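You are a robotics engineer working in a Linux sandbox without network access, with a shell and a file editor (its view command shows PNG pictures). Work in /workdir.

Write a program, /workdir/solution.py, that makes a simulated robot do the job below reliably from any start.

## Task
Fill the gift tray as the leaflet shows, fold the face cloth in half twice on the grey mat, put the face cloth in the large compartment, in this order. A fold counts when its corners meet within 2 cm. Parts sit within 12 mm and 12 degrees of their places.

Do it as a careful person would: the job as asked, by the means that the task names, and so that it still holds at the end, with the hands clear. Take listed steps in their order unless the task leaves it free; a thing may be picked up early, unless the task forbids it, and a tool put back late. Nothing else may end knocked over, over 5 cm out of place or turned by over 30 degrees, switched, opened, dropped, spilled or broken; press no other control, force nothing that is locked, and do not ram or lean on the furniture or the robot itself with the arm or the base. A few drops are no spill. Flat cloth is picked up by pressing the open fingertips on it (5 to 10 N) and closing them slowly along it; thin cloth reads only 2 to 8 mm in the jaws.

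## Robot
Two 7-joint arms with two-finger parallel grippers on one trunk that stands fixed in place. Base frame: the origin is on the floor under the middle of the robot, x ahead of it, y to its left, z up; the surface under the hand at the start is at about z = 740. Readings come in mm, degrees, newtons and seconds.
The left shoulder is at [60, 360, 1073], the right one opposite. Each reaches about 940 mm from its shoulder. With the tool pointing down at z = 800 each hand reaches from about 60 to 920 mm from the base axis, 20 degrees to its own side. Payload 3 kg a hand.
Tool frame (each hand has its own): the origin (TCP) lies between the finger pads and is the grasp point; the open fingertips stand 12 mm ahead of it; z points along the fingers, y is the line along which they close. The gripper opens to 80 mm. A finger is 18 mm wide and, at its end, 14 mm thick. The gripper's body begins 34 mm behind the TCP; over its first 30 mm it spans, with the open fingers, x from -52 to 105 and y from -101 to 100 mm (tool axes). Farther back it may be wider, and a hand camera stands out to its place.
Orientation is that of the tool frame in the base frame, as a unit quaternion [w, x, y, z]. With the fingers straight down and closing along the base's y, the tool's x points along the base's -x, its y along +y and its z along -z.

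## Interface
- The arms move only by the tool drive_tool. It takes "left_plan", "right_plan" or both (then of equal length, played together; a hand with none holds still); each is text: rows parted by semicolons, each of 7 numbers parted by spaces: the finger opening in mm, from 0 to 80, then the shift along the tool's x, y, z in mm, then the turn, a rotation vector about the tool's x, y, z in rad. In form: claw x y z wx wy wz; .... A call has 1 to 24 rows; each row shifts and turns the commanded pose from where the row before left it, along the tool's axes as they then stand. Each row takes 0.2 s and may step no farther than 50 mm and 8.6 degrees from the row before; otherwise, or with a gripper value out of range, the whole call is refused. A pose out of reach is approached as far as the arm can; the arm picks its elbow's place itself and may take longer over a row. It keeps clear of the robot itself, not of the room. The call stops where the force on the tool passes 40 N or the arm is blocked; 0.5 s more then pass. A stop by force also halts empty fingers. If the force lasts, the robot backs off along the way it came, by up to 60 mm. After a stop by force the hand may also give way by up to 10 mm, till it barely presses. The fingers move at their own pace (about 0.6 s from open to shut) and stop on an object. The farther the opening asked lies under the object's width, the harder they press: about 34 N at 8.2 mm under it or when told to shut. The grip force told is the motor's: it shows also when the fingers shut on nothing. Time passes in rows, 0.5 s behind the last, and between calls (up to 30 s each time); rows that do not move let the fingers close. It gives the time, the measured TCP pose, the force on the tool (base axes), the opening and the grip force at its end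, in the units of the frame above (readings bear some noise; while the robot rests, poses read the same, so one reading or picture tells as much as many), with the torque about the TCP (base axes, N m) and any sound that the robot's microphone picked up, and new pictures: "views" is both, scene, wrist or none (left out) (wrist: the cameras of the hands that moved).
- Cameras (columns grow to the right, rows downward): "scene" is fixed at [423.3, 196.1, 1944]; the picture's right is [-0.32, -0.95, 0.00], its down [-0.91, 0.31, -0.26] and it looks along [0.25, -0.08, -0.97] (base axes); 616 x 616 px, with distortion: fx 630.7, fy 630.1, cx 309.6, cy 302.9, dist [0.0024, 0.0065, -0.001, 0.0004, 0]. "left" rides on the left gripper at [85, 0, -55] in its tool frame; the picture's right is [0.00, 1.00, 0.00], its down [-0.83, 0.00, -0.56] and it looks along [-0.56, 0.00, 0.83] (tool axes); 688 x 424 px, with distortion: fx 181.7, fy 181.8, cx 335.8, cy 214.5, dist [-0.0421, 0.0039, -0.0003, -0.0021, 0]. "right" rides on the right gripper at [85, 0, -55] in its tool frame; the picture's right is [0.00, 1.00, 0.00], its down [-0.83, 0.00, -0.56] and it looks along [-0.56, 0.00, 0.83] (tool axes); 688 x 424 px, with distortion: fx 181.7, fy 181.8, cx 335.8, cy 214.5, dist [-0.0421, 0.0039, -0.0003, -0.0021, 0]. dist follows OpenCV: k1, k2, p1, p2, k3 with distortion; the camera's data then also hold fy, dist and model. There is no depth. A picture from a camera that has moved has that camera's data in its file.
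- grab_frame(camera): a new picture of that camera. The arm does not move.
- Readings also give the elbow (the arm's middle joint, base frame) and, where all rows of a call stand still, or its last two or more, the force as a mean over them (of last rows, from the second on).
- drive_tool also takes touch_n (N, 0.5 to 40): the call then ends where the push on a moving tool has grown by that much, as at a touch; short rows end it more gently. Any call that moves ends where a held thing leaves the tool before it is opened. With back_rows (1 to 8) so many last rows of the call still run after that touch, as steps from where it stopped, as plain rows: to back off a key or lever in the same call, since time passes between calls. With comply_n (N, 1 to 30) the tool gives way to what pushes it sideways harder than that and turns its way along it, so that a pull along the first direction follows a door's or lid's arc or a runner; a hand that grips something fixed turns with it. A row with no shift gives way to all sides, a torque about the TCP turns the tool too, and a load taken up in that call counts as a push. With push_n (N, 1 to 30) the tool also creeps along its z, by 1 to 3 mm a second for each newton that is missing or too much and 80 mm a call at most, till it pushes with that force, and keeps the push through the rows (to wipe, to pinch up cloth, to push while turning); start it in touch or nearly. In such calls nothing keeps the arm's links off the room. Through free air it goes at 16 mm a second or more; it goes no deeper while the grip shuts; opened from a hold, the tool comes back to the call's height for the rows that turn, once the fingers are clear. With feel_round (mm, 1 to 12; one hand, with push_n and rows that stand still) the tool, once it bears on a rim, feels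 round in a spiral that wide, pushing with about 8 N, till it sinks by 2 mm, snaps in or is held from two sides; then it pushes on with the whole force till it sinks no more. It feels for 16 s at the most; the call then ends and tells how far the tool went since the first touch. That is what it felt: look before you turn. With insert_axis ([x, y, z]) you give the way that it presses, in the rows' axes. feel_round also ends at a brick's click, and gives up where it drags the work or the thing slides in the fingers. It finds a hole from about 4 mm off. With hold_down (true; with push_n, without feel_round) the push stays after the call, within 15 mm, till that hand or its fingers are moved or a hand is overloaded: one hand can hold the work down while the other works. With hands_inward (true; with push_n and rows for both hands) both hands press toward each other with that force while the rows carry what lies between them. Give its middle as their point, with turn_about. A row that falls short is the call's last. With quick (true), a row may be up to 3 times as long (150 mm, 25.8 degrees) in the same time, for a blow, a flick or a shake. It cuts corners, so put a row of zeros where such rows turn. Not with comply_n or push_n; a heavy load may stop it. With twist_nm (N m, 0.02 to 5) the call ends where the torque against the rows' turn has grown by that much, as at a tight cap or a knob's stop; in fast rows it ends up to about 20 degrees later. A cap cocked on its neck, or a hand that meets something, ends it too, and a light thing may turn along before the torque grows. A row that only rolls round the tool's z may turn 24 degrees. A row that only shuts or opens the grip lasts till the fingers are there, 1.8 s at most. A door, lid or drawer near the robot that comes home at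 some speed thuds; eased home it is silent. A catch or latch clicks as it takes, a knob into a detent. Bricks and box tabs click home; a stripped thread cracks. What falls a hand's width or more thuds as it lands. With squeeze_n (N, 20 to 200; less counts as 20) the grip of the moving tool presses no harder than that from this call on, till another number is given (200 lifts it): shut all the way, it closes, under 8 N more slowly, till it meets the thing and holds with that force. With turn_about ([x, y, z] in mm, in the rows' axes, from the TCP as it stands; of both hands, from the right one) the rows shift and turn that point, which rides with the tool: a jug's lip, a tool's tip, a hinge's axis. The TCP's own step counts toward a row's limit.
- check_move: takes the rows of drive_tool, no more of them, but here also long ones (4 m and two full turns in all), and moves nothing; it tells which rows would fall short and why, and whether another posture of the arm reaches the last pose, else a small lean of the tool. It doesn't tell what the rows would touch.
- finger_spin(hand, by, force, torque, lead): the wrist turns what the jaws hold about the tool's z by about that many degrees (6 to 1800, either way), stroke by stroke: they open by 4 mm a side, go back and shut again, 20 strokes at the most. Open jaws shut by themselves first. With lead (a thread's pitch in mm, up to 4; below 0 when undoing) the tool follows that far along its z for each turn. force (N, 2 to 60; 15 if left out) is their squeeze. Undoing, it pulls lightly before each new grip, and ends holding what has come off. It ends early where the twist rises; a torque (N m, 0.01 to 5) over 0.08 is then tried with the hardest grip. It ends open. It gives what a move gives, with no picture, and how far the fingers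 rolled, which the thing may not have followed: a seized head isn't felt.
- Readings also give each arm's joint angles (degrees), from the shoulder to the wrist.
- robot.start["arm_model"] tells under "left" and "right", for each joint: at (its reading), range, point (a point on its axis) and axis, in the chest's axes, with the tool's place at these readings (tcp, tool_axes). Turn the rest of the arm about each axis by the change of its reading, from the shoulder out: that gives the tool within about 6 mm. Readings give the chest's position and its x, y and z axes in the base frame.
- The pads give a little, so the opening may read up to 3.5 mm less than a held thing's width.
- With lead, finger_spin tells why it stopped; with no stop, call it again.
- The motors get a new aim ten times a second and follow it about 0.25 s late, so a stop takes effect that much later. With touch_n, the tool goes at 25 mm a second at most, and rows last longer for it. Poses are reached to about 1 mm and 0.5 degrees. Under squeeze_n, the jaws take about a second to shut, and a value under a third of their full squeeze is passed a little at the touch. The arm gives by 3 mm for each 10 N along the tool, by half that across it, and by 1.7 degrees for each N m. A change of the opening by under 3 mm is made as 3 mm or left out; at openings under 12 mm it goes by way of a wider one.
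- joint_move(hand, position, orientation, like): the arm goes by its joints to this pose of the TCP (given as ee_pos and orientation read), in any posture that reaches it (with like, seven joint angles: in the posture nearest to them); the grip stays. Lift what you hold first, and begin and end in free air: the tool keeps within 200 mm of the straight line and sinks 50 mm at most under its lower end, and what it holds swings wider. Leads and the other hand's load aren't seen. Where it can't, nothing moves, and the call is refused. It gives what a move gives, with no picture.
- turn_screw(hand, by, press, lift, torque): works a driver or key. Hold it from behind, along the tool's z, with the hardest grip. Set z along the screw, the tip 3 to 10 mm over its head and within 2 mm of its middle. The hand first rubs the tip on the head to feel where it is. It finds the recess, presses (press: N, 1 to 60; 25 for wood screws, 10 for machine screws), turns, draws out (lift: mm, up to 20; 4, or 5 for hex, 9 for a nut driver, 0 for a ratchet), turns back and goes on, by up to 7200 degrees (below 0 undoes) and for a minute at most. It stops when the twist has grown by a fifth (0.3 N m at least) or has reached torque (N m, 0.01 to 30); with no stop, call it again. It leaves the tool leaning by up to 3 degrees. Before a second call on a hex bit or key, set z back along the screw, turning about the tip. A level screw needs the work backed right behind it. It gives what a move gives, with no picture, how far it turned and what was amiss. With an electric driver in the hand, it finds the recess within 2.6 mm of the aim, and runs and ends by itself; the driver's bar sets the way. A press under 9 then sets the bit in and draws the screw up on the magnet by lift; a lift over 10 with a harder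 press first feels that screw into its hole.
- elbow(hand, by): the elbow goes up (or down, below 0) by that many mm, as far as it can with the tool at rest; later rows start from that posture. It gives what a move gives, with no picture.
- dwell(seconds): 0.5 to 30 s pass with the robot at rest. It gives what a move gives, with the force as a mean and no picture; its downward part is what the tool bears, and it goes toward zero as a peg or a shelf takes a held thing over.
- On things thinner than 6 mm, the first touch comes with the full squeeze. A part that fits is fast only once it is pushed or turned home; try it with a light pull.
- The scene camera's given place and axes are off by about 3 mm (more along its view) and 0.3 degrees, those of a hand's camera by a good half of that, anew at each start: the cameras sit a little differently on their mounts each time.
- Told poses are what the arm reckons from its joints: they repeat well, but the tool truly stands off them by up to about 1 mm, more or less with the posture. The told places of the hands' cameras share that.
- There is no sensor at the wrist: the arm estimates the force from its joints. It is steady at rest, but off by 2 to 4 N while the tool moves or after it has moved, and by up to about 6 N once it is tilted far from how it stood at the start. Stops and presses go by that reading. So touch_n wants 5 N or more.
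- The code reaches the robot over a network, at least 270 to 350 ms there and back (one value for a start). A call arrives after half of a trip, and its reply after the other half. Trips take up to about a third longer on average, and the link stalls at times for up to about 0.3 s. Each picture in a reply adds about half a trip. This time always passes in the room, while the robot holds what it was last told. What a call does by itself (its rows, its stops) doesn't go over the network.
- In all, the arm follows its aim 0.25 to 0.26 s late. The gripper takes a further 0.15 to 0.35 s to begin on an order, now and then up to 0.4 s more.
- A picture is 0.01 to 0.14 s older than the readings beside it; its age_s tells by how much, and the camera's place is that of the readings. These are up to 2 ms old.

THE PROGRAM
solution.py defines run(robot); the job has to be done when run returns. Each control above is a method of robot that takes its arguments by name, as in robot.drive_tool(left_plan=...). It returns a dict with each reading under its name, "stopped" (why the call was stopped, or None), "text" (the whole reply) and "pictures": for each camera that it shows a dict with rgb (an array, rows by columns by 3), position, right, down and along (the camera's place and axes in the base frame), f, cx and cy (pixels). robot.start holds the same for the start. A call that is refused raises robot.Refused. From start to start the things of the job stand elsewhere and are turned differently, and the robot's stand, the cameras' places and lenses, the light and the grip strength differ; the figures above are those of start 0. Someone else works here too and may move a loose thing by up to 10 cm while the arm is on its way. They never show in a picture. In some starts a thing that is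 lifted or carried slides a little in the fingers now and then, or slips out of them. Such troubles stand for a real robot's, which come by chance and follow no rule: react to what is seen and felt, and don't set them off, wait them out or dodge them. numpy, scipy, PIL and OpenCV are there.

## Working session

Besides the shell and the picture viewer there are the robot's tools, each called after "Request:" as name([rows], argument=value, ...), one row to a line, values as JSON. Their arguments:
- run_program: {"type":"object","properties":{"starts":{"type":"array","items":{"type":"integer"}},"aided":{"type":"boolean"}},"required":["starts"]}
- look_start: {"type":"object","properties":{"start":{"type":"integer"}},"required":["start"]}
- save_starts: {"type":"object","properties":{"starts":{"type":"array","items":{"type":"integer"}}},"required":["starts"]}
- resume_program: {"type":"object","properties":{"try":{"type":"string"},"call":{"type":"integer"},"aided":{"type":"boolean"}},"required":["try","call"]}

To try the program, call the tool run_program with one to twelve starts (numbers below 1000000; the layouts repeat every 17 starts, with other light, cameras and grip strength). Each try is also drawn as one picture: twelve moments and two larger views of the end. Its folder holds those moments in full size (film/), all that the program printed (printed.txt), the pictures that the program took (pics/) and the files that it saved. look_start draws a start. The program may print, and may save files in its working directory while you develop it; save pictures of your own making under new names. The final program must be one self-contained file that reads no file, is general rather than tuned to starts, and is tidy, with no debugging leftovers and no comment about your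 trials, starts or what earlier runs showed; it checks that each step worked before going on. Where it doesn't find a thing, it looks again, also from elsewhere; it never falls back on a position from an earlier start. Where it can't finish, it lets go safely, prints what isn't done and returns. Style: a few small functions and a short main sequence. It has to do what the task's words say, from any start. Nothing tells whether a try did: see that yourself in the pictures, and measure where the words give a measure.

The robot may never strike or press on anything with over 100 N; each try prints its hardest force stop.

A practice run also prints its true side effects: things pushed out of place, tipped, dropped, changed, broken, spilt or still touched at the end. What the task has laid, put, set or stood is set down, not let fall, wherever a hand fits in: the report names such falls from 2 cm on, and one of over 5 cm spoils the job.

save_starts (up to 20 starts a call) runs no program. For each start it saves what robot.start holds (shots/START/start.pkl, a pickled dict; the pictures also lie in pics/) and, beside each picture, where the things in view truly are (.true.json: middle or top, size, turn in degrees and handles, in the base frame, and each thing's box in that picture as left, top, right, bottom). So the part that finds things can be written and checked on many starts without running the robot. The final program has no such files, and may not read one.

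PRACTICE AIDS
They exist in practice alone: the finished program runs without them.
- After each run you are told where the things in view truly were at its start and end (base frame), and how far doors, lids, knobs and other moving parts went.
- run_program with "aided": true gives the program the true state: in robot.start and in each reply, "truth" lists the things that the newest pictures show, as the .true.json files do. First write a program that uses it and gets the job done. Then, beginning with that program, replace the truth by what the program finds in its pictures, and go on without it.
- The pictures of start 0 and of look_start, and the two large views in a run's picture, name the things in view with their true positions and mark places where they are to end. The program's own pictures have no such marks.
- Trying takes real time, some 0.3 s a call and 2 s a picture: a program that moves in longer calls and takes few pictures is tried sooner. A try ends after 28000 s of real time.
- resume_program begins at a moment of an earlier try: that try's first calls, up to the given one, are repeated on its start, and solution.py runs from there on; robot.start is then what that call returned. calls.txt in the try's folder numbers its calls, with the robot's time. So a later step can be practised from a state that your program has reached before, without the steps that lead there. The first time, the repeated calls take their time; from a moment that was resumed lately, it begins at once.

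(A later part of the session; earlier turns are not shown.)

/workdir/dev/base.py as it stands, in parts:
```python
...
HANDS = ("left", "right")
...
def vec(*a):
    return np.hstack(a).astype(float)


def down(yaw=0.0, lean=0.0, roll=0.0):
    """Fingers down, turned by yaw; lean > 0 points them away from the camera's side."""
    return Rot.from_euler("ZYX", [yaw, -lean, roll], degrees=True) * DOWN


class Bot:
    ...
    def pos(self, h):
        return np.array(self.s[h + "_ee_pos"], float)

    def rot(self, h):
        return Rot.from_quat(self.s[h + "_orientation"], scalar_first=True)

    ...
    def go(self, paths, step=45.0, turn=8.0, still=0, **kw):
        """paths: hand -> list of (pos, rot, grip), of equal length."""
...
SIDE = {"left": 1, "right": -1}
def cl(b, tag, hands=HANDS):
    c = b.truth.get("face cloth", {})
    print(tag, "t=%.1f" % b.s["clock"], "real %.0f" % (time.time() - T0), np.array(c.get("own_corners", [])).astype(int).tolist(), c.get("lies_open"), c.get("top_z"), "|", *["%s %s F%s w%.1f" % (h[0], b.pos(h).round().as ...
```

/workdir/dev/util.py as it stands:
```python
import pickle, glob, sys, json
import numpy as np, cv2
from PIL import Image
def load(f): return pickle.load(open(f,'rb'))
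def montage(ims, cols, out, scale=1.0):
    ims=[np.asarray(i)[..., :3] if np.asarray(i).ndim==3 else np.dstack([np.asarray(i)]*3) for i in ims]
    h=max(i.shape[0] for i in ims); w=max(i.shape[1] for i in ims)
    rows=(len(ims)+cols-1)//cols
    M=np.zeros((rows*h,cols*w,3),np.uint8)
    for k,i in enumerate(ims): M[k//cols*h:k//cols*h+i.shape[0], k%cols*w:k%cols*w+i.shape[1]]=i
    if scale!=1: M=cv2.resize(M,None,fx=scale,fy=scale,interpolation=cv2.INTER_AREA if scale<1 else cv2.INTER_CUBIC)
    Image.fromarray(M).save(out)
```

View /tmp/a.png

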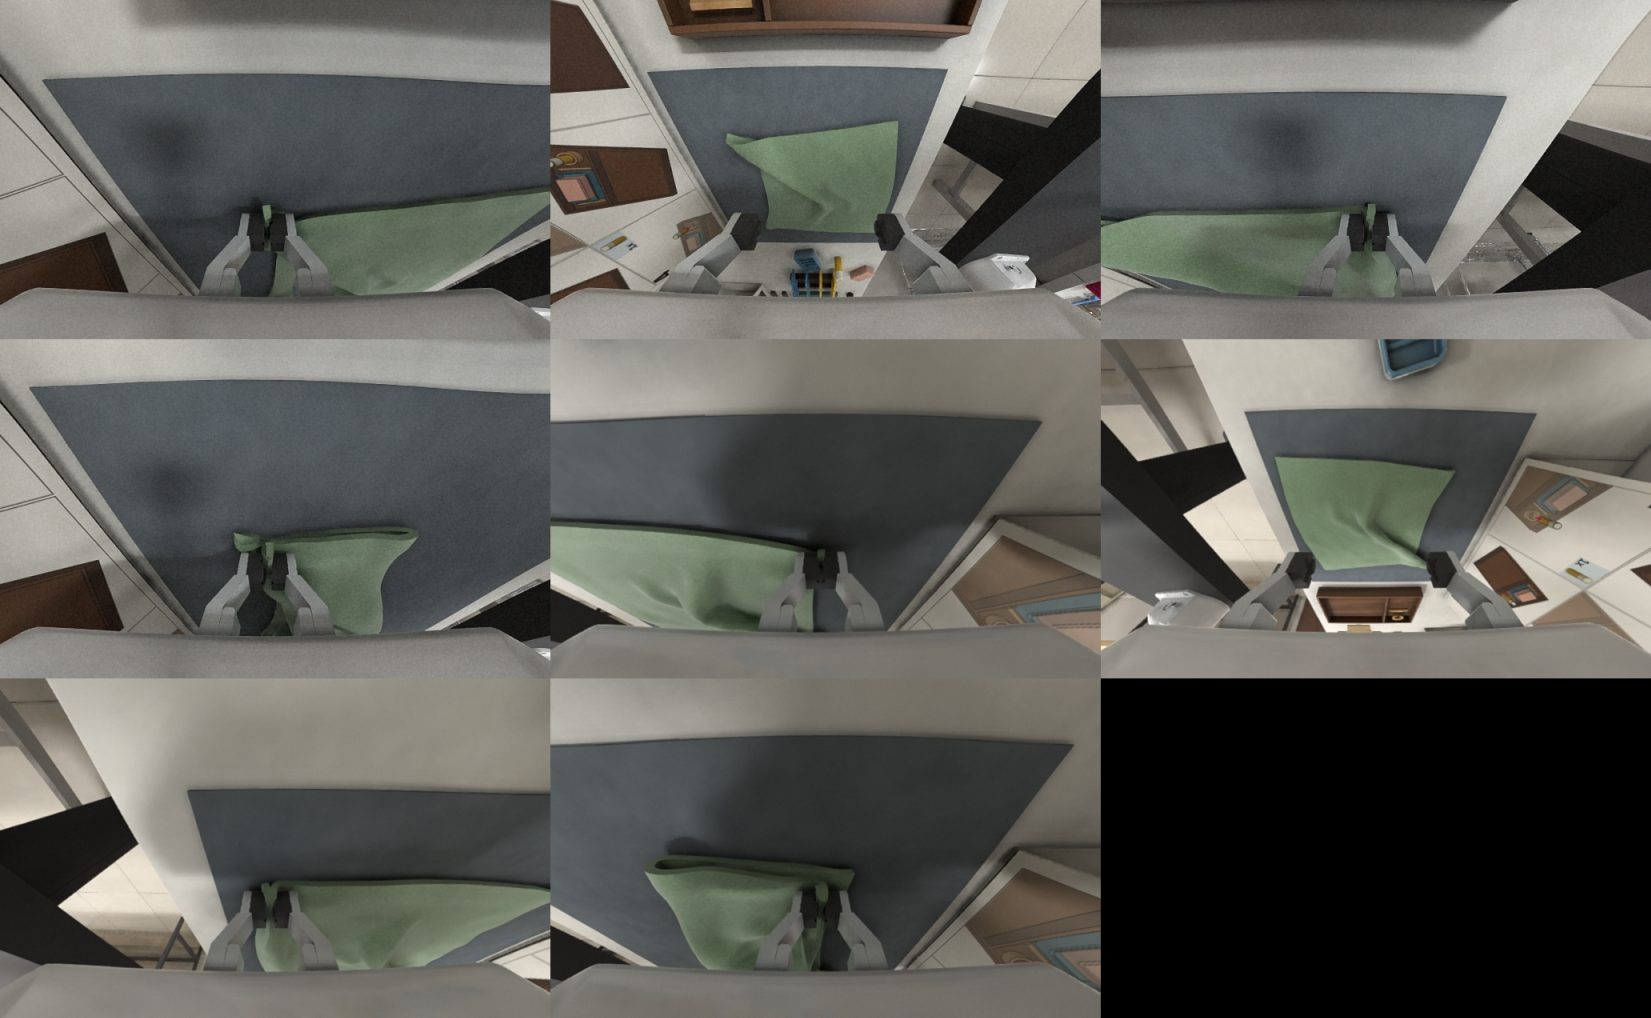

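```bash
cd /workdir; cat >> dev/util.py <<'EOF'
def loadpic(f):
    f=f[:-4] if f.endswith('.png') else f
    p=json.load(open(f+'.json')); p={k:(np.array(v) if isinstance(v,list) else v) for k,v in p.items()}
    p['rgb']=np.array(Image.open(f+'.png').convert('RGB')); return p
def project(pic, pts):
    d=np.asarray(pts,float)-pic['position']
    z=d@pic['along']; zz=np.maximum(z,1e-3)
    x=d@pic['right']/zz; y=d@pic['down']/zz
    k1,k2,p1,p2,k3=pic['dist']; r=x*x+y*y
    g=1+r*(k1+r*(k2+r*k3))
    u=pic['f']*(x*g+2*p1*x*y+p2*(r+2*x*x))+pic['cx']; v=pic['fy']*(y*g+p1*(r+2*y*y)+2*p2*x*y)+pic['cy']
    bad=(z<1)|(r>12)
    return np.stack([np.where(bad,-1e4,u),np.where(bad,-1e4,v)],-1)
def top(pic, c, half, z, mm=1.0, grid=50):
    n=int(2*half/mm)
    xs=c[0]+half-mm*np.arange(n); ys=c[1]+half-mm*np.arange(n)
    X,Y=np.meshgrid(xs,ys,indexing='ij')
    uv=project(pic,np.stack([X,Y,np.full_like(X,z)],-1)).astype(np.float32)
    im=cv2.remap(pic['rgb'],uv[...,0],uv[...,1],cv2.INTER_CUBIC)
    if grid:
        for x in np.arange(np.ceil((c[0]-half)/grid)*grid,c[0]+half,grid):
            for y in np.arange(np.ceil((c[1]-half)/grid)*grid,c[1]+half,grid):
                cv2.drawMarker(im,(int(round((c[1]+half-y)/mm)),int(round((c[0]+half-x)/mm))),(255,255,0),cv2.MARKER_CROSS,4,1)
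    return im
EOF
cat > dev/tops.py <<'EOF'
import sys; sys.path.insert(0,'/workdir/dev')
from util import *
run=glob.glob('/workdir/runs/%s*'%sys.argv[1])[0]; cols=int(sys.argv[2]); x,y,half,z,mm=map(float,sys.argv[3].split(','))
fs=[]
for pat in sys.argv[4:]: fs+=sorted(glob.glob(run+'/pics/'+pat+'.png'))
print([f.split('/')[-1][:-4] for f in fs])
montage([top(loadpic(f),(x,y),half,z,mm) for f in fs],cols,'/tmp/a.png')
EOF
ls runs/005_start12/pics/*left.png | xargs -n1 basename | tr '\n' ' '; python3 dev/tops.py 005 4 640,-10,200,746,1 '014_[lr]*' '022_[lr]*'
```

```text
012_left.png 014_left.png 017_left.png 019_left.png 020_left.png 022_left.png ['014_left', '014_right', '022_left', '022_right']
```

View /tmp/a.png

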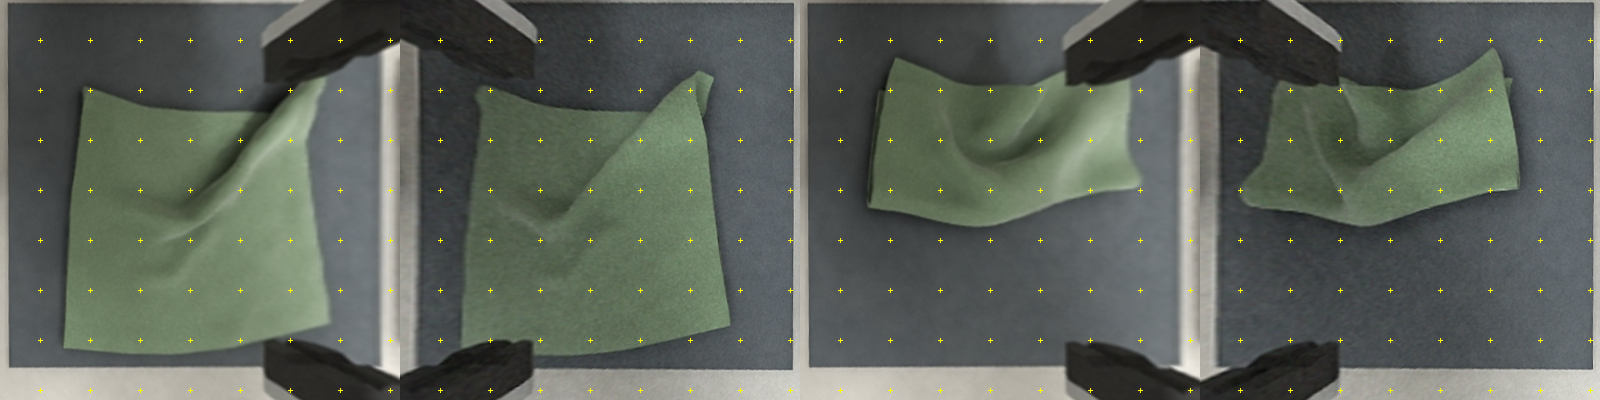

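```bash
cd /workdir; cat > dev/e4.py <<'EOF'
def run(robot):
    b = Bot(robot)
    mat = vec(655, -10, 742)
    R = {"left": down(-90), "right": down(90)}
    cl(b, "start")
    W = 119
    def both(*pts, **kw):
        b.go({h: [(vec(mat[0] + x, mat[1] + SIDE[h] * W, z), R[h]) for x, z in pts] for h in HANDS}, **kw)
    both((-160, 860), (-280, 1020), (-280, 830))
    cl(b, "front")
    both((-200, 790), (40, 775), (75, 764), step=30)
    cl(b, "laid")
    def release():
        b.go({h: [(None, None, 70), (b.pos(h) + vec(0, 0, 40),), (vec(mat[0] - 30, mat[1] + SIDE[h] * 90, 920), None, 80)] for h in HANDS}, views="wrist")
        cl(b, "free")
    release()
    C = np.array(b.truth["face cloth"]["own_corners"])
    src = {"left": C[3], "right": C[2]}; dst = {"left": C[0], "right": C[1]}
    P = {h: src[h][:2] + vec(10, -SIDE[h] * 15) for h in HANDS}
    Q = {h: dst[h][:2] + vec(-20, -SIDE[h] * 14) for h in HANDS}
    b.go({h: [(vec(P[h], 790), R[h], 30), (vec(P[h], 765),), (vec(P[h], 759),), (vec(P[h], 756),)] for h in HANDS})
    cl(b, "near")
    b.go({h: [(None, None, 0)] for h in HANDS}, push_n=7)
    cl(b, "closed")
    def arc(h):
        out = []
        for a in np.linspace(0, np.pi, 13)[1:]:
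            out.append((vec(P[h] + (Q[h] - P[h]) * (1 - np.cos(a)) / 2, 757 + 10 * a / np.pi + 95 * np.sin(a)),))
        return out
    b.go({h: arc(h) for h in HANDS})
    cl(b, "folded")
    release()
EOF
cat dev/base.py dev/e4.py > solution.py
```

```text
(no output)
```

Request:
resume_program(try="005_start12", call=11, aided=true)

```text
start 12: the program ran to its end; ended at 66 s after 7 calls; force stops 0; side effects: none; picture: runs/006_start12/film.png
truly, at the start (base frame, mm): soap dish middle [659.0, 259.0, 752.0], turned 106.0 degrees; gift soap middle [486.0, 356.0, 752.0], turned -130.0 degrees; lip balm stick middle [572.0, 267.0, 770.0], turned -71.0 degrees; face cloth middle [694.0, -43.0, 762.0], its own corners [[699.0, 24.0, 748.0], [638.0, -45.0, 745.0], [725.0, -183.0, 745.0], [754.0, 28.0, 746.0]], 35% lying open; grey mat top [655.0, -10.0, 742.0], turned -90.0 degrees; large compartment top [578.0, -325.0, 746.0], turned -90.0 degrees; side wall middle [577.0, 432.0, 768.0], turned -90.0 degrees; side wall middle [622.0, 432.0, 768.0], turned -90.0 degrees; gift tray middle [625.0, -325.0, 754.0], turned -90.0 degrees; long divider middle [667.0, 432.0, 768.0], turned -90.0 degrees; long divider middle [712.0, 432.0, 768.0], turned -90.0 degrees; board holder middle [645.0, 432.0, 749.0], turned -90.0 degrees
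truly, at the end (base frame, mm): soap dish middle [659.0, 259.0, 752.0], turned 106.0 degrees; gift soap middle [486.0, 356.0, 752.0], turned -130.0 degrees; lip balm stick middle [572.0, 267.0, 770.0], turned -71.0 degrees; face cloth middle [620.0, -8.0, 746.0], its own corners [[745.0, 125.0, 749.0], [754.0, -143.0, 751.0], [488.0, -128.0, 745.0], [480.0, 116.0, 747.0]], 95% lying open; grey mat top [655.0, -10.0, 742.0], turned -90.0 degrees; large compartment top [578.0, -325.0, 746.0], turned -90.0 degrees; gift tray middle [625.0, -325.0, 754.0], turned -90.0 degrees; gift tray leaflet middle [949.0, -85.0, 873.0], turned -90.0 degrees; side wall middle [622.0, 432.0, 768.0], turned -90.0 degrees; side wall middle [577.0, 432.0, 768.0], turned -90.0 degrees; long divider middle [667.0, 432.0, 768.0], turned -90.0 degrees; board holder middle [645.0, 432.0, 749.0], turned -90.0 degrees; long divider middle [712.0, 432.0, 768.0], turned -90.0 degrees
truly, parts that move: brown mailer left inner wall turns from 90 (shut) to 0 (open) degrees: -0 at the start, -0 to -0 on the way, -0 at the end
start t=44.6 real 85 [[506, 124, 745], [528, -139, 746], [755, -127, 753], [750, 107, 745]] 0.81 770.0 | l [508 110 757] F[ 3 -1  7] w5.6 r [ 529 -124  757] F[1 0 7] w5.0
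front t=48.4 real 98 [[372, 122, 816], [373, -144, 817], [375, -146, 573], [383, 123, 573]] 0.11 827.0 | l [373 109 828] F[ 1 -2 -1] w5.4 r [ 374 -129  828] F[-1  0  2] w5.0
laid t=52.4 real 114 [[729, 124, 750], [729, -145, 751], [490, -144, 745], [491, 124, 752]] 0.92 762.0 | l [730 110 762] F[ 0 -1 -1] w5.4 r [ 730 -130  762] F[1 1 1] w5.0
free t=56.0 real 125 [[757, 123, 750], [757, -142, 751], [490, -144, 745], [491, 124, 751]] 0.99 752.0 | l [626  80 921] F[ 0  0 -2] w77.4 r [ 626 -100  919] F[ 0 -1  1] w77.8
near t=58.8 real 130 [[758, 123, 750], [757, -142, 751], [490, -144, 745], [490, 124, 750]] 0.99 752.0 | l [502 108 758] F[-3  0  3] w29.6 r [ 499 -129  758] F[-1  0  4] w30.0
closed t=61.1 real 139 [[748, 124, 750], [755, -143, 751], [497, -143, 744], [503, 119, 757]] 0.97 757.0 | l [503 108 758] F[1 0 6] w7.1 r [ 498 -128  758] F[-3 -1  7] w2.0
   stopped: stopped in row 3 (right hand): the held thing left the tool; the commanded pose is now the measured one
folded t=62.4 real 144 [[745, 125, 749], [754, -143, 751], [488, -127, 745], [525, 120, 811]] 0.92 811.0 | l [525 109 812] F[ 0 -1 -2] w6.6 r [ 526 -129  815] F[-1 -2  2] w0.0
free t=65.7 real 152 [[745, 125, 749], [754, -143, 751], [488, -128, 745], [480, 116, 747]] 0.95 763.0 | l [623  79 921] F[ 0 -2 -1] w79.6 r [ 623 -100  920] F[-2  0  1] w80.0
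```

```bash
cd /workdir; cat runs/006_start12/calls.txt | tail -8 | tr '\n' ';'; cat > dev/e5.py <<'EOF'
def run(robot):
    b = Bot(robot)
    b.grip = {h: 80 for h in HANDS}
    mat = vec(655, -10, 742)
    R = {"left": down(-90), "right": down(90)}
    cl(b, "start")
    def release():
        b.go({h: [(None, None, 60), (b.pos(h) + vec(0, 0, 40),), (vec(mat[0] - 30, mat[1] + SIDE[h] * 90, 920), None, 80)] for h in HANDS}, views="wrist")
        cl(b, "free")
    C = np.array(b.truth["face cloth"]["own_corners"])
    src = {"left": C[3], "right": C[2]}
    P = {h: src[h][:2] + vec(18 if h == "left" else 13, -SIDE[h] * 15) for h in HANDS}
    b.go({h: [(vec(P[h], 790), R[h], 32), (vec(P[h], 765),), (vec(P[h], 759),), (vec(P[h], 756),)] for h in HANDS})
    cl(b, "near")
    b.go({h: [(b.pos(h) + vec(1.6 * k, 0, 0), None, 32 - 4 * k) for k in range(9)] for h in HANDS}, push_n=7, still=2, views="wrist")
    print(b.s["text"][:200].split("left_ee")[0])
    cl(b, "closed")
    C = np.array(b.truth["face cloth"]["own_corners"])
    dst = {"left": C[0], "right": C[1]}
    P = {h: b.pos(h)[:2] for h in HANDS}
    Q = {h: dst[h][:2] + vec(-28, -SIDE[h] * 14) for h in HANDS}
    def arc(h):
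        out = []
        for a in np.linspace(0, np.pi, 13)[1:]:
            out.append((vec(P[h] + (Q[h] - P[h]) * (1 - np.cos(a)) / 2, 757 + 10 * a / np.pi + 95 * np.sin(a)),))
        return out
    b.go({h: arc(h) for h in HANDS}, views="wrist")
    cl(b, "folded")
    release()
EOF
cat dev/base.py dev/e5.py > solution.py
```

```text
11 44.6 s drive_tool;12 48.4 s drive_tool;13 52.4 s drive_tool;14 56.0 s drive_tool;15 58.8 s drive_tool;16 61.1 s drive_tool;17 62.4 s drive_tool;18 65.7 s drive_tool;
```

Request:
resume_program(try="006_start12", call=14, aided=true)

```text
start 12: the program ran to its end; ended at 71 s after 4 calls; force stops 0; side effects: none; picture: runs/007_start12/film.png
truly, at the start (base frame, mm): soap dish middle [659.0, 259.0, 752.0], turned 106.0 degrees; gift soap middle [486.0, 356.0, 752.0], turned -130.0 degrees; lip balm stick middle [572.0, 267.0, 770.0], turned -71.0 degrees; face cloth middle [694.0, -43.0, 762.0], its own corners [[699.0, 24.0, 748.0], [638.0, -45.0, 745.0], [725.0, -183.0, 745.0], [754.0, 28.0, 746.0]], 35% lying open; grey mat top [655.0, -10.0, 742.0], turned -90.0 degrees; large compartment top [578.0, -325.0, 746.0], turned -90.0 degrees; side wall middle [577.0, 432.0, 768.0], turned -90.0 degrees; side wall middle [622.0, 432.0, 768.0], turned -90.0 degrees; gift tray middle [625.0, -325.0, 754.0], turned -90.0 degrees; long divider middle [667.0, 432.0, 768.0], turned -90.0 degrees; long divider middle [712.0, 432.0, 768.0], turned -90.0 degrees; board holder middle [645.0, 432.0, 749.0], turned -90.0 degrees
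truly, at the end (base frame, mm): soap dish middle [659.0, 259.0, 752.0], turned 106.0 degrees; gift soap middle [486.0, 356.0, 752.0], turned -130.0 degrees; lip balm stick middle [572.0, 267.0, 770.0], turned -71.0 degrees; face cloth middle [666.0, -20.0, 749.0], its own corners [[755.0, 124.0, 749.0], [753.0, -144.0, 751.0], [729.0, -150.0, 769.0], [534.0, 21.0, 750.0]], 61% lying open; grey mat top [655.0, -10.0, 742.0], turned -90.0 degrees; large compartment top [578.0, -325.0, 746.0], turned -90.0 degrees; gift tray middle [625.0, -325.0, 754.0], turned -90.0 degrees; gift tray leaflet middle [949.0, -85.0, 873.0], turned -90.0 degrees; side wall middle [622.0, 432.0, 768.0], turned -90.0 degrees; long divider middle [667.0, 432.0, 768.0], turned -90.0 degrees; side wall middle [577.0, 432.0, 768.0], turned -90.0 degrees; board holder middle [645.0, 432.0, 749.0], turned -90.0 degrees; long divider middle [712.0, 432.0, 768.0], turned -90.0 degrees
truly, parts that move: brown mailer left inner wall turns from 90 (shut) to 0 (open) degrees: -0 at the start, -0 to -0 on the way, -0 at the end
start t=56.0 real 71 [[757, 123, 750], [757, -142, 751], [490, -144, 745], [491, 124, 751]] 0.99 752.0 | l [626  80 921] F[ 0  0 -2] w77.4 r [ 626 -100  919] F[ 0 -1  1] w77.8
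near t=58.8 real 76 [[758, 123, 750], [757, -142, 751], [490, -144, 745], [489, 124, 744]] 0.99 752.0 | l [510 108 758] F[-2  1  4] w31.8 r [ 503 -128  758] F[-2  0  6] w31.8
clock: 61.8

closed t=61.8 real 93 [[755, 124, 749], [753, -144, 751], [513, -144, 745], [495, 123, 746]] 0.96 757.0 | l [521 108 758] F[-4  1  8] w0.0 r [ 514 -128  757] F[-3 -2  6] w4.2
folded t=66.2 real 114 [[755, 124, 749], [753, -144, 751], [725, -146, 753], [534, 21, 749]] 0.61 766.0 | l [728 110 764] F[ 1  0 -2] w0.0 r [ 726 -131  765] F[1 0 5] w4.2
free t=70.3 real 129 [[755, 124, 749], [753, -144, 751], [729, -150, 769], [534, 21, 750]] 0.61 772.0 | l [625  79 919] F[ 2 -2  0] w80.0 r [ 626 -100  919] F[ 0 -2  1] w79.7
```

```bash
cd /workdir; python3 -c "
import sys; sys.path.insert(0,'dev')
from util import *
fs=sorted(glob.glob('runs/007_start12/pics/0[1-9]*_[lr]*.png')); print([f[-13:] for f in fs])
fs2=['runs/005_start12/pics/017_left.png','runs/005_start12/pics/017_right.png','runs/005_start12/pics/020_left.png','runs/005_start12/pics/020_right.png']
ims=[cv2.resize(loadpic(f)['rgb'][215:340,255:420],None,fx=2.5,fy=2.5,interpolation=cv2.INTER_CUBIC) for f in fs2+fs[-6:-2]]
ims+=[top(loadpic(f),(630,-10),200,746,1.28) for f in sorted(glob.glob('runs/006_start12/pics/0[1-9]*_[lr]*.png'))[-4:-2]+fs[-2:]]
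montage(ims,4,'/tmp/a.png')
"
```

```text
['/024_left.png', '024_right.png', '/027_left.png', '027_right.png', '/028_left.png', '028_right.png', '/030_left.png', '030_right.png']
```

View /tmp/a.png

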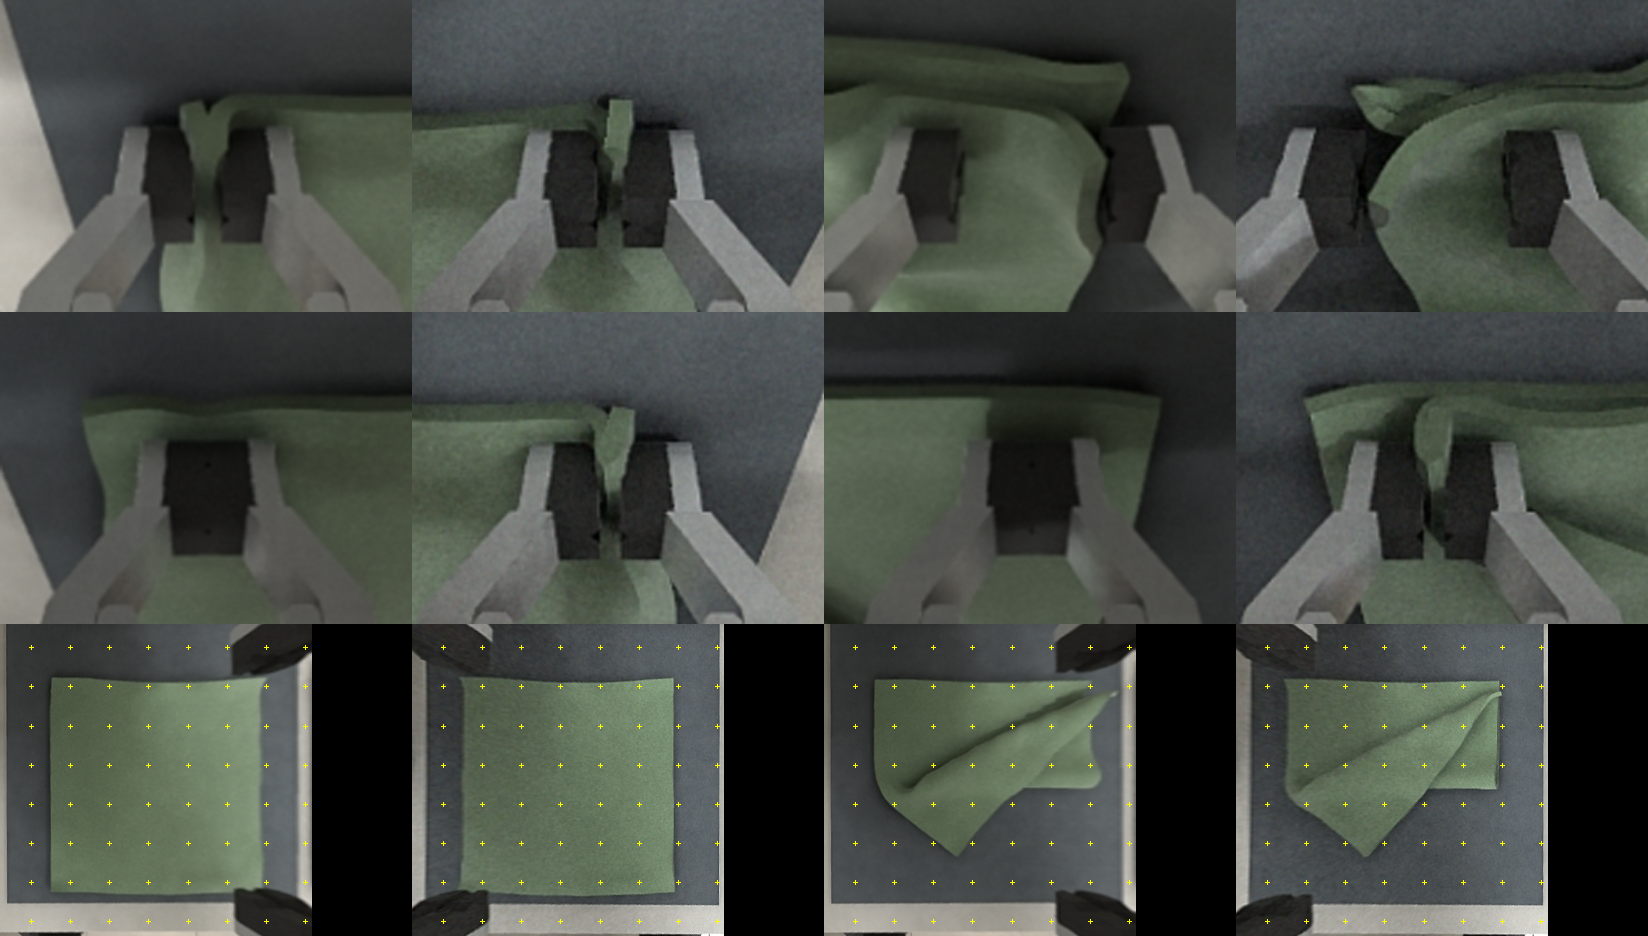

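```bash
cd /workdir; cat >> dev/base.py <<'EOF'

def tool(yaw, lean=(0, 0)):
    return Rot.from_rotvec(np.radians([lean[1], -lean[0], 0])) * down(yaw)

def corners(b):
    return np.array(b.truth["face cloth"]["own_corners"])

def pinch(b, E, U, yaw, lean=5, bite=28, gap=6, z=756, push=7, views="none", rows=12):
    """E: edge point, U: inward unit vector"""
    op = bite + gap
    P = {h: E[h] + U[h] * (bite - op / 2) for h in E}
    b.go({h: [(vec(P[h], z + 40), tool(yaw[h], U[h] * lean), op), (vec(P[h], z + 10),), (vec(P[h], z + 3),), (vec(P[h], z),)] for h in E})
    cl(b, "near", E)
    def path(h):
        out = [(b.pos(h), None, op)]
        for k in range(1, rows + 1):
            g = op * (1 - k / rows)
            out.append((b.pos(h) + vec(U[h] * (op - 5) / 2 * max(0, k - 1) / (rows - 1), 0), None, g))
        return out
    b.go({h: path(h) for h in E}, push_n=push, still=2, views=views)
    cl(b, "closed", E)

def arc(b, h, Q, z1, H, R=None):
    P = b.pos(h); R0 = b.rot(h)
    w = (R0.inv() * (R0 if R is None else R)).as_rotvec()
    return [(vec(P[:2] + (Q - P[:2]) * (1 - np.cos(a)) / 2, P[2] + (z1 - P[2]) * a / np.pi + H * np.sin(a)), R0 * Rot.from_rotvec(w * a / np.pi)) for a in np.linspace(0, np.pi, 13)[1:]]

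EOF
cat > dev/e6.py <<'EOF'
def run(robot):
    b = Bot(robot)
    b.grip = {h: 80 for h in HANDS}
    mat = vec(655, -10, 742)
    Y = {"left": -90, "right": 90}
    cl(b, "start")
    C = corners(b)
    src = {"left": C[3], "right": C[2]}
    pinch(b, {h: src[h][:2] + vec(0, -SIDE[h] * 15) for h in HANDS}, {h: vec(1, 0) for h in HANDS}, Y, rows=10)
    C = corners(b)
    dst = {"left": C[0], "right": C[1]}
    b.go({h: arc(b, h, dst[h][:2] + vec(-28, -SIDE[h] * 14), 768, 95, tool(Y[h], (-15, 0))) for h in HANDS})
    cl(b, "folded")
    b.go({h: [(None, None, 60), (b.pos(h) + vec(0, 0, 40),), (vec(mat[0] + 30, mat[1] + SIDE[h] * 90, 920), tool(Y[h]), 80)] for h in HANDS}, views="wrist")
    cl(b, "free")
    C = corners(b)
    b.go({"left": [(vec(690, 120, 850), tool(0))], "right": [(vec(600, -330, 900), tool(0))]})
    xm = (C[0][0] + C[3][0]) / 2 - 64
    pinch(b, {"left": vec(xm, max(C[0][1], C[3][1]))}, {"left": vec(0, -1)}, {"left": 0}, lean=9, bite=38, z=758, views="wrist")
    b.go({"left": arc(b, "left", vec(xm, C[1][1] + 38), 778, 90, tool(0, (0, 15)))}, views="wrist")
    cl(b, "folded")
    b.go({"left": [(None, None, 70), (b.pos("left") + vec(0, 0, 40),), (vec(720, -60, 880), tool(0), 80)]}, views="both")
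    cl(b, "free")
EOF
cat dev/base.py dev/e6.py > solution.py
```

```text
(no output)
```

Request:
resume_program(try="006_start12", call=14, aided=true)

```text
start 12: the program ran to its end; ended at 87 s after 9 calls; force stops 0; side effects: none; picture: runs/008_start12/film.png
truly, at the start (base frame, mm): soap dish middle [659.0, 259.0, 752.0], turned 106.0 degrees; gift soap middle [486.0, 356.0, 752.0], turned -130.0 degrees; lip balm stick middle [572.0, 267.0, 770.0], turned -71.0 degrees; face cloth middle [694.0, -43.0, 762.0], its own corners [[699.0, 24.0, 748.0], [638.0, -45.0, 745.0], [725.0, -183.0, 745.0], [754.0, 28.0, 746.0]], 35% lying open; grey mat top [655.0, -10.0, 742.0], turned -90.0 degrees; large compartment top [578.0, -325.0, 746.0], turned -90.0 degrees; side wall middle [577.0, 432.0, 768.0], turned -90.0 degrees; side wall middle [622.0, 432.0, 768.0], turned -90.0 degrees; gift tray middle [625.0, -325.0, 754.0], turned -90.0 degrees; long divider middle [667.0, 432.0, 768.0], turned -90.0 degrees; long divider middle [712.0, 432.0, 768.0], turned -90.0 degrees; board holder middle [645.0, 432.0, 749.0], turned -90.0 degrees
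truly, at the end (base frame, mm): soap dish middle [659.0, 259.0, 752.0], turned 106.0 degrees; gift soap middle [486.0, 356.0, 752.0], turned -130.0 degrees; lip balm stick middle [572.0, 267.0, 770.0], turned -71.0 degrees; face cloth middle [690.0, -83.0, 755.0], its own corners [[761.0, -139.0, 762.0], [752.0, -145.0, 746.0], [754.0, -142.0, 752.0], [746.0, -162.0, 759.0]], 28% lying open; grey mat top [655.0, -10.0, 742.0], turned -90.0 degrees; large compartment top [578.0, -325.0, 746.0], turned -90.0 degrees; gift tray middle [625.0, -325.0, 754.0], turned -90.0 degrees; gift tray leaflet middle [949.0, -85.0, 873.0], turned -90.0 degrees; brown mailer left inner wall middle [580.0, -554.0, 741.0], turned to -0.0 degrees (shut 90.0, open 0.0); brown mailer left wall top middle [580.0, -585.0, 741.0], turned to -0.0 degrees (shut 90.0, open 0.0); brown mailer left outer wall middle [580.0, -617.0, 741.0], turned to -0.0 degrees (shut 90.0, open 0.0); brown mailer left back ear middle [659.0, -628.0, 741.0], turned to 0.0 degrees (shut 90.0, open 0.0); brown mailer left front ear middle [500.0, -628.0, 741.0], turned to -0.0 degrees (shut 90.0, open 0.0); brown mailer left lid wing middle [739.0, -637.0, 741.0], turned to 0.0 degrees (shut 90.0, open 0.0); brown mailer middle [580.0, -735.0, 741.0], turned -90.0 degrees; brown mailer back wall middle [660.0, -735.0, 741.0], turned to -0.0 degrees (shut 90.0, open 0.0)
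truly, parts that move: brown mailer left inner wall turns from 90 (shut) to 0 (open) degrees: -0 at the start, -0 to -0 on the way, -0 at the end; brown mailer left wall top turns from 90 (shut) to 0 (open) degrees: -0 at the start, -0 to -0 on the way, -0 at the end; brown mailer left outer wall turns from 90 (shut) to 0 (open) degrees: -0 at the start, -0 to -0 on the way, -0 at the end; brown mailer left back ear turns from 90 (shut) to 0 (open) degrees: 0 at the start, 0 to 0 on the way, 0 at the end; brown mailer left front ear turns from 90 (shut) to 0 (open) degrees: -0 at the start, -0 to -0 on the way, -0 at the end; brown mailer left lid wing turns from 90 (shut) to 0 (open) degrees: 0 at the start, 0 to 0 on the way, 0 at the end; brown mailer back wall turns from 90 (shut) to 0 (open) degrees: -0 at the start, -0 to -0 on the way, -0 at the end
start t=56.0 real 78 [[757, 123, 750], [757, -142, 751], [490, -144, 745], [491, 124, 751]] 0.99 752.0 | l [626  80 921] F[ 0  0 -2] w77.4 r [ 626 -100  919] F[ 0 -1  1] w77.8
near t=59.3 real 85 [[758, 123, 750], [757, -142, 751], [490, -144, 745], [492, 124, 752]] 0.99 752.0 | l [503 108 757] F[2 1 2] w33.8 r [ 500 -128  757] F[-1 -1  2] w33.7
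closed t=62.7 real 102 [[755, 124, 749], [751, -145, 751], [512, -143, 746], [517, 120, 767]] 0.93 767.0 | l [517 107 762] F[-1 -2  8] w2.8 r [ 512 -128  756] F[-4  0  5] w3.8
folded t=65.9 real 118 [[754, 124, 750], [749, -145, 751], [720, -146, 758], [728, 124, 770]] 0.5 770.0 | l [727 111 765] F[ 2 -4  4] w2.8 r [ 724 -132  767] F[-1  3  2] w3.7
free t=70.4 real 139 [[766, 121, 747], [752, -145, 748], [753, -142, 758], [755, 123, 751]] 0.5 758.0 | l [685  80 917] F[ 0  0 -1] w80.0 r [ 686 -100  920] F[0 1 2] w80.0
near t=76.8 real 150 [[765, 121, 747], [752, -145, 748], [753, -142, 758], [755, 123, 751]] 0.5 758.0 | l [698 108 760] F[ 0 -1  2] w43.9
closed t=80.6 real 170 [[753, 115, 760], [752, -145, 748], [753, -142, 758], [743, 113, 766]] 0.46 770.0 | l [700  88 762] F[4 1 8] w7.6
folded t=83.9 real 189 [[757, -85, 812], [752, -145, 748], [753, -142, 757], [744, -82, 821]] 0.24 826.0 | l [693 -95 814] F[ 1 -1 -2] w7.2 r [ 599 -329  901] F[1 1 0] w80.0
free t=86.3 real 202 [[761, -139, 762], [752, -145, 746], [754, -142, 752], [746, -162, 759]] 0.28 775.0 | l [720 -60 880] F[ 0 -1 -2] w80.0 r [ 599 -329  901] F[2 2 1] w80.0
```

```bash
cd /workdir; tail -10 runs/008_start12/calls.txt | tr '\n' ';'; python3 -c "
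import sys; sys.path.insert(0,'dev')
from util import *
fs=sorted(glob.glob('runs/008_start12/pics/0[1-9]*.png')); print([f[-13:] for f in fs])
ims=[top(loadpic(f),(690,-10),160,750,.8) for f in fs[-6:-4]]
ims+=[loadpic(f)['rgb'][:400,136:536] for f in fs[-4:-1]]
ims+=[top(loadpic(f),(690,-80),100,758,.5) for f in fs[-2:-1]]
montage(ims,3,'/tmp/a.png')
"
```

```text
14 56.0 s drive_tool;15 59.3 s drive_tool;16 62.7 s drive_tool;17 65.9 s drive_tool;18 70.4 s drive_tool;19 74.8 s drive_tool;20 76.8 s drive_tool;21 80.6 s drive_tool;22 83.9 s drive_tool;23 86.3 s drive_tool;['/024_left.png', '024_right.png', '/030_left.png', '030_right.png', '/034_left.png', '/036_left.png', '/037_left.png', '037_scene.png']
```

View /tmp/a.png

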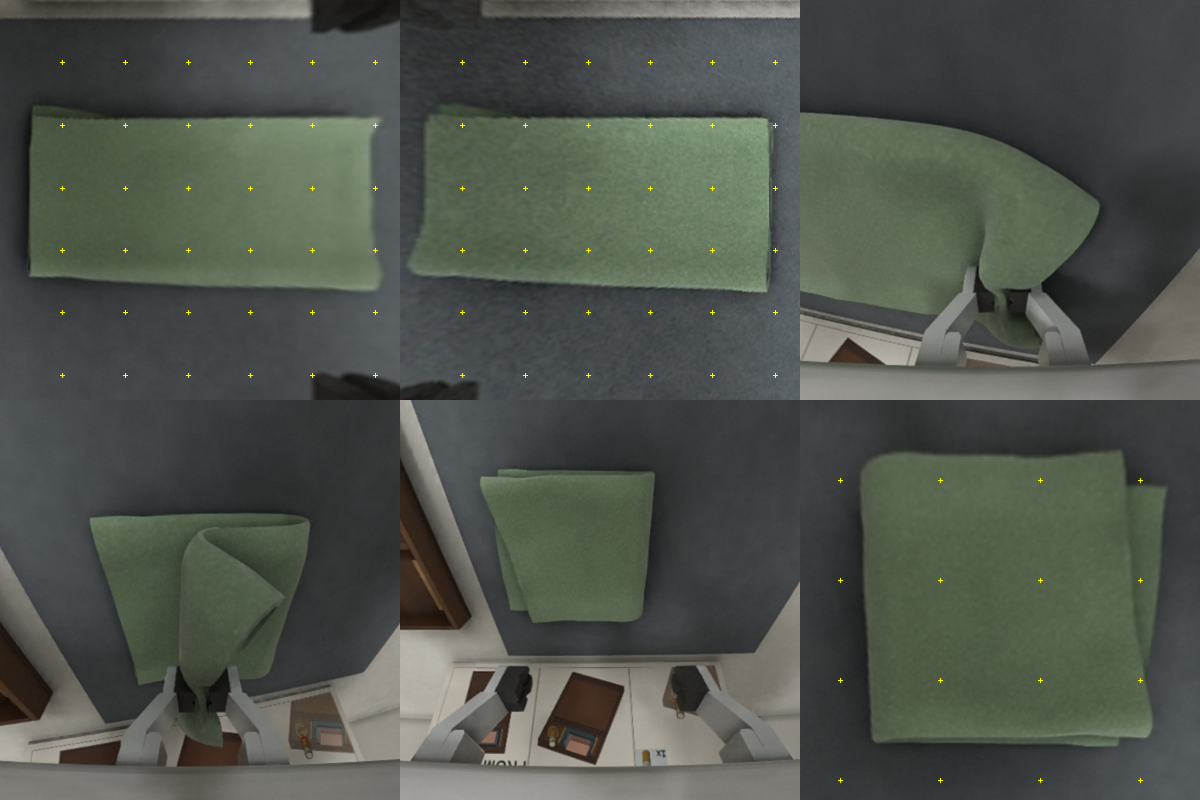

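```bash
cd /workdir; cat > dev/e7.py <<'EOF'
def run(robot):
    b = Bot(robot)
    b.grip = {h: 80 for h in HANDS}
    mat = vec(655, -10, 742); comp = vec(578, -325)
    Y = {"left": -90, "right": 90}
    cl(b, "start")
    C = corners(b)
    src = {"left": C[0], "right": C[1]}
    pinch(b, {h: src[h][:2] + vec(0, -SIDE[h] * 15) for h in HANDS}, {h: vec(-1, 0) for h in HANDS}, Y, rows=10)
    C = corners(b)
    dst = {"left": C[3], "right": C[2]}
    A = {h: arc(b, h, dst[h][:2] + vec(28, 7 - SIDE[h] * 15), 770, 90, tool(Y[h], (10, 0))) for h in HANDS}
    b.go({h: A[h][:10] for h in HANDS}, views="wrist")
    cl(b, "mid")
    C = corners(b)
    dst = {"left": C[3], "right": C[2]}
    Q = {h: dst[h][:2] + vec(28, 7 - SIDE[h] * 15) for h in HANDS}
    b.go({h: [(vec(Q[h] + vec(4, 0), 790),), (vec(Q[h], 768), A[h][-1][1]), (None,), (None, None, 50), (vec(Q[h], 810),), (vec(mat[0] - 110, mat[1] + SIDE[h] * 90, 880), tool(Y[h]), 80)] for h in HANDS}, views="wrist")
    cl(b, "free")
    C = corners(b)
    b.go({"right": [(vec(570, -140, 850), tool(0))], "left": [(vec(560, 300, 950), tool(0))]})
    h = "right"
    xm = (C[1][0] + C[2][0]) / 2 + 60
    pinch(b, {h: vec(xm, min(C[1][1], C[2][1]))}, {h: vec(0, 1)}, {h: 0}, lean=9, bite=38, z=758, views="wrist")
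    C = corners(b)
    b.go({h: arc(b, h, vec(xm, C[3][1] - 38), 778, 85, tool(0, (0, -10)))}, views="wrist")
    cl(b, "folded")
    b.go({h: [(None, None, 64), (b.pos(h) + vec(0, 0, 40),), (vec(560, 70, 850), tool(0), 80)]}, views="wrist")
    cl(b, "free")
    C = corners(b)
    pinch(b, {h: vec(xm + 7, C[3][1] - 135)}, {h: vec(0, 1)}, {h: 0}, lean=12, bite=48, gap=8, z=763, views="wrist")
    p = b.pos(h)
    b.go({h: [(p + vec(0, -20, 30), tool(0, (0, 15))), (vec(comp[0], comp[1] + 130, 815),), (vec(comp[0], comp[1] + 20, 815),)]}, step=25, views="both")
    cl(b, "over")
    b.go({h: [(vec(comp[0], comp[1] - 30, 790),), (vec(comp[0], comp[1] - 35, 772), tool(0, (0, 5)))]}, step=20, views="wrist")
    cl(b, "in")
    b.go({h: [(None, None, 60), (b.pos(h) + vec(0, 0, 50),), (vec(comp[0] + 20, comp[1], 850), tool(0), 80)]}, views="wrist")
    cl(b, "free")
EOF
cat dev/base.py dev/e7.py > solution.py
```

```text
(no output)
```

Request:
resume_program(try="006_start12", call=14, aided=true)

```text
start 12: the program ran to its end; ended at 102 s after 14 calls; force stops 0; side effects: none; picture: runs/009_start12/film.png
truly, at the start (base frame, mm): soap dish middle [659.0, 259.0, 752.0], turned 106.0 degrees; gift soap middle [486.0, 356.0, 752.0], turned -130.0 degrees; lip balm stick middle [572.0, 267.0, 770.0], turned -71.0 degrees; face cloth middle [694.0, -43.0, 762.0], its own corners [[699.0, 24.0, 748.0], [638.0, -45.0, 745.0], [725.0, -183.0, 745.0], [754.0, 28.0, 746.0]], 35% lying open; grey mat top [655.0, -10.0, 742.0], turned -90.0 degrees; large compartment top [578.0, -325.0, 746.0], turned -90.0 degrees; side wall middle [577.0, 432.0, 768.0], turned -90.0 degrees; side wall middle [622.0, 432.0, 768.0], turned -90.0 degrees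; gift tray middle [625.0, -325.0, 754.0], turned -90.0 degrees; long divider middle [667.0, 432.0, 768.0], turned -90.0 degrees; long divider middle [712.0, 432.0, 768.0], turned -90.0 degrees; board holder middle [645.0, 432.0, 749.0], turned -90.0 degrees
truly, at the end (base frame, mm): soap dish middle [659.0, 259.0, 752.0], turned 106.0 degrees; face cloth middle [576.0, -319.0, 759.0], its own corners [[523.0, -250.0, 756.0], [501.0, -264.0, 757.0], [498.0, -275.0, 765.0], [519.0, -250.0, 751.0]], 27% lying open; grey mat top [655.0, -10.0, 742.0], turned -90.0 degrees; large compartment top [578.0, -325.0, 746.0], turned -90.0 degrees; gift tray middle [625.0, -325.0, 754.0], turned -90.0 degrees; brown mailer left inner wall middle [580.0, -554.0, 741.0], turned to -0.0 degrees (shut 90.0, open 0.0); brown mailer left wall top middle [580.0, -585.0, 741.0], turned to -0.0 degrees (shut 90.0, open 0.0); brown mailer left outer wall middle [580.0, -617.0, 741.0], turned to -0.0 degrees (shut 90.0, open 0.0); brown mailer left back ear middle [659.0, -628.0, 741.0], turned to 0.0 degrees (shut 90.0, open 0.0); brown mailer left front ear middle [500.0, -628.0, 741.0], turned to -0.0 degrees (shut 90.0, open 0.0); brown mailer left lid wing middle [739.0, -637.0, 741.0], turned to 0.0 degrees (shut 90.0, open 0.0); gift tray leaflet middle [949.0, -85.0, 873.0], turned -90.0 degrees; brown mailer middle [580.0, -735.0, 741.0], turned -90.0 degrees; brown mailer back wall middle [660.0, -735.0, 741.0], turned to -0.0 degrees (shut 90.0, open 0.0); brown mailer lid middle [739.0, -735.0, 741.0], turned to -0.0 degrees (shut 90.0, open 0.0)
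truly, parts that move: brown mailer left inner wall turns from 90 (shut) to 0 (open) degrees: -0 at the start, -0 to -0 on the way, -0 at the end; brown mailer left wall top turns from 90 (shut) to 0 (open) degrees: -0 at the start, -0 to -0 on the way, -0 at the end; brown mailer left outer wall turns from 90 (shut) to 0 (open) degrees: -0 at the start, -0 to -0 on the way, -0 at the end; brown mailer left lid wing turns from 90 (shut) to 0 (open) degrees: 0 at the start, 0 to 0 on the way, 0 at the end; brown mailer left back ear turns from 90 (shut) to 0 (open) degrees: 0 at the start, 0 to 0 on the way, 0 at the end; brown mailer back wall turns from 90 (shut) to 0 (open) degrees: -0 at the start, -0 to -0 on the way, -0 at the end; brown mailer lid turns from 90 (shut) to 0 (open) degrees: -0 at the start, -0 to -0 on the way, -0 at the end; brown mailer left front ear turns from 90 (shut) to 0 (open) degrees: -0 at the start, -0 to -0 on the way, -0 at the end
start t=56.0 real 73 [[757, 123, 750], [757, -142, 751], [490, -144, 745], [491, 124, 751]] 0.99 752.0 | l [626  80 921] F[ 0  0 -2] w77.4 r [ 626 -100  919] F[ 0 -1  1] w77.8
near t=59.3 real 80 [[757, 123, 750], [756, -143, 752], [490, -144, 745], [491, 124, 751]] 0.99 752.0 | l [747 108 757] F[0 0 2] w33.8 r [ 744 -126  756] F[1 2 3] w33.6
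closed t=62.8 real 95 [[734, 120, 762], [732, -141, 765], [491, -144, 745], [495, 125, 751]] 0.95 765.0 | l [734 106 760] F[ 3 -2  6] w2.6 r [ 732 -128  759] F[ 3 -2  6] w4.8
mid t=65.9 real 111 [[535, 131, 812], [530, -135, 817], [491, -144, 745], [495, 125, 751]] 0.5 817.0 | l [535 117 810] F[ 0 -1  0] w2.6 r [ 531 -121  811] F[-2  0  1] w2.8
free t=69.2 real 125 [[498, 131, 754], [479, -130, 747], [491, -144, 745], [494, 125, 749]] 0.51 758.0 | l [545  80 880] F[ 0  1 -2] w80.0 r [ 545 -100  880] F[2 0 2] w80.0
near t=75.5 real 135 [[498, 131, 754], [479, -130, 747], [491, -144, 745], [494, 125, 749]] 0.51 758.0 | r [ 544 -128  760] F[0 0 2] w43.9
closed t=79.3 real 152 [[498, 131, 754], [486, -130, 764], [507, -136, 760], [494, 125, 749]] 0.49 774.0 | r [ 545 -110  758] F[ 0 -6  6] w6.2
folded t=82.6 real 171 [[498, 131, 754], [485, 121, 784], [503, 77, 792], [494, 125, 750]] 0.27 796.0 | l [559 299 950] F[-1 -1  0] w80.0 r [544  90 776] F[0 0 3] w6.0
free t=85.4 real 182 [[497, 131, 750], [477, 131, 754], [487, 124, 764], [493, 125, 745]] 0.28 778.0 | l [559 299 950] F[ 1 -1  0] w80.0 r [559  69 849] F[ 0 -2  2] w80.0
near t=87.4 real 187 [[497, 131, 750], [477, 130, 754], [487, 124, 764], [493, 125, 745]] 0.28 779.0 | r [552  10 763] F[-1 -3  2] w55.9
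closed t=91.4 real 209 [[497, 132, 750], [477, 128, 754], [485, 122, 764], [493, 125, 745]] 0.23 782.0 | r [553  34 769] F[ 0 -5  6] w8.9
over t=95.6 real 235 [[519, -208, 777], [497, -222, 781], [498, -235, 786], [515, -209, 771]] 0.23 827.0 | l [559 300 950] F[ 0 -1  0] w80.0 r [ 578 -304  813] F[1 0 3] w8.5
in t=97.7 real 249 [[523, -250, 756], [501, -265, 758], [502, -277, 766], [519, -250, 751]] 0.24 789.0 | l [558 299 950] F[ 2 -2  0] w80.0 r [ 579 -360  773] F[1 0 7] w8.4
free t=101.8 real 268 [[523, -250, 756], [501, -264, 757], [498, -275, 765], [519, -250, 751]] 0.27 780.0 | l [559 299 950] F[ 0 -1 -2] w80.0 r [ 598 -324  848] F[1 2 2] w79.7
```

```bash
cd /workdir; tail -15 runs/009_start12/calls.txt | cut -d' ' -f1,2 | tr '\n' ';'; python3 -c "
import sys; sys.path.insert(0,'dev')
from util import *
fs=sorted(glob.glob('runs/009_start12/pics/0[1-9]*_right.png')); print([f[-13:] for f in fs])
ims=[loadpic(f)['rgb'][:370,136:536] for f in fs[1:]]
ims+=[top(loadpic(fs[2]),(560,-10),160,750,.87),top(loadpic(fs[5]),(560,60),100,758,.54),top(loadpic(fs[-1]),(578,-325),100,762,.54)]
montage(ims,4,'/tmp/a.png')
"
```

```text
14 56.0;15 59.3;16 62.8;17 65.9;18 69.2;19 73.5;20 75.5;21 79.3;22 82.6;23 85.4;24 87.4;25 91.4;26 95.6;27 97.7;28 101.8;['024_right.png', '028_right.png', '030_right.png', '034_right.png', '036_right.png', '037_right.png', '040_right.png', '042_right.png', '043_right.png', '044_right.png']
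```

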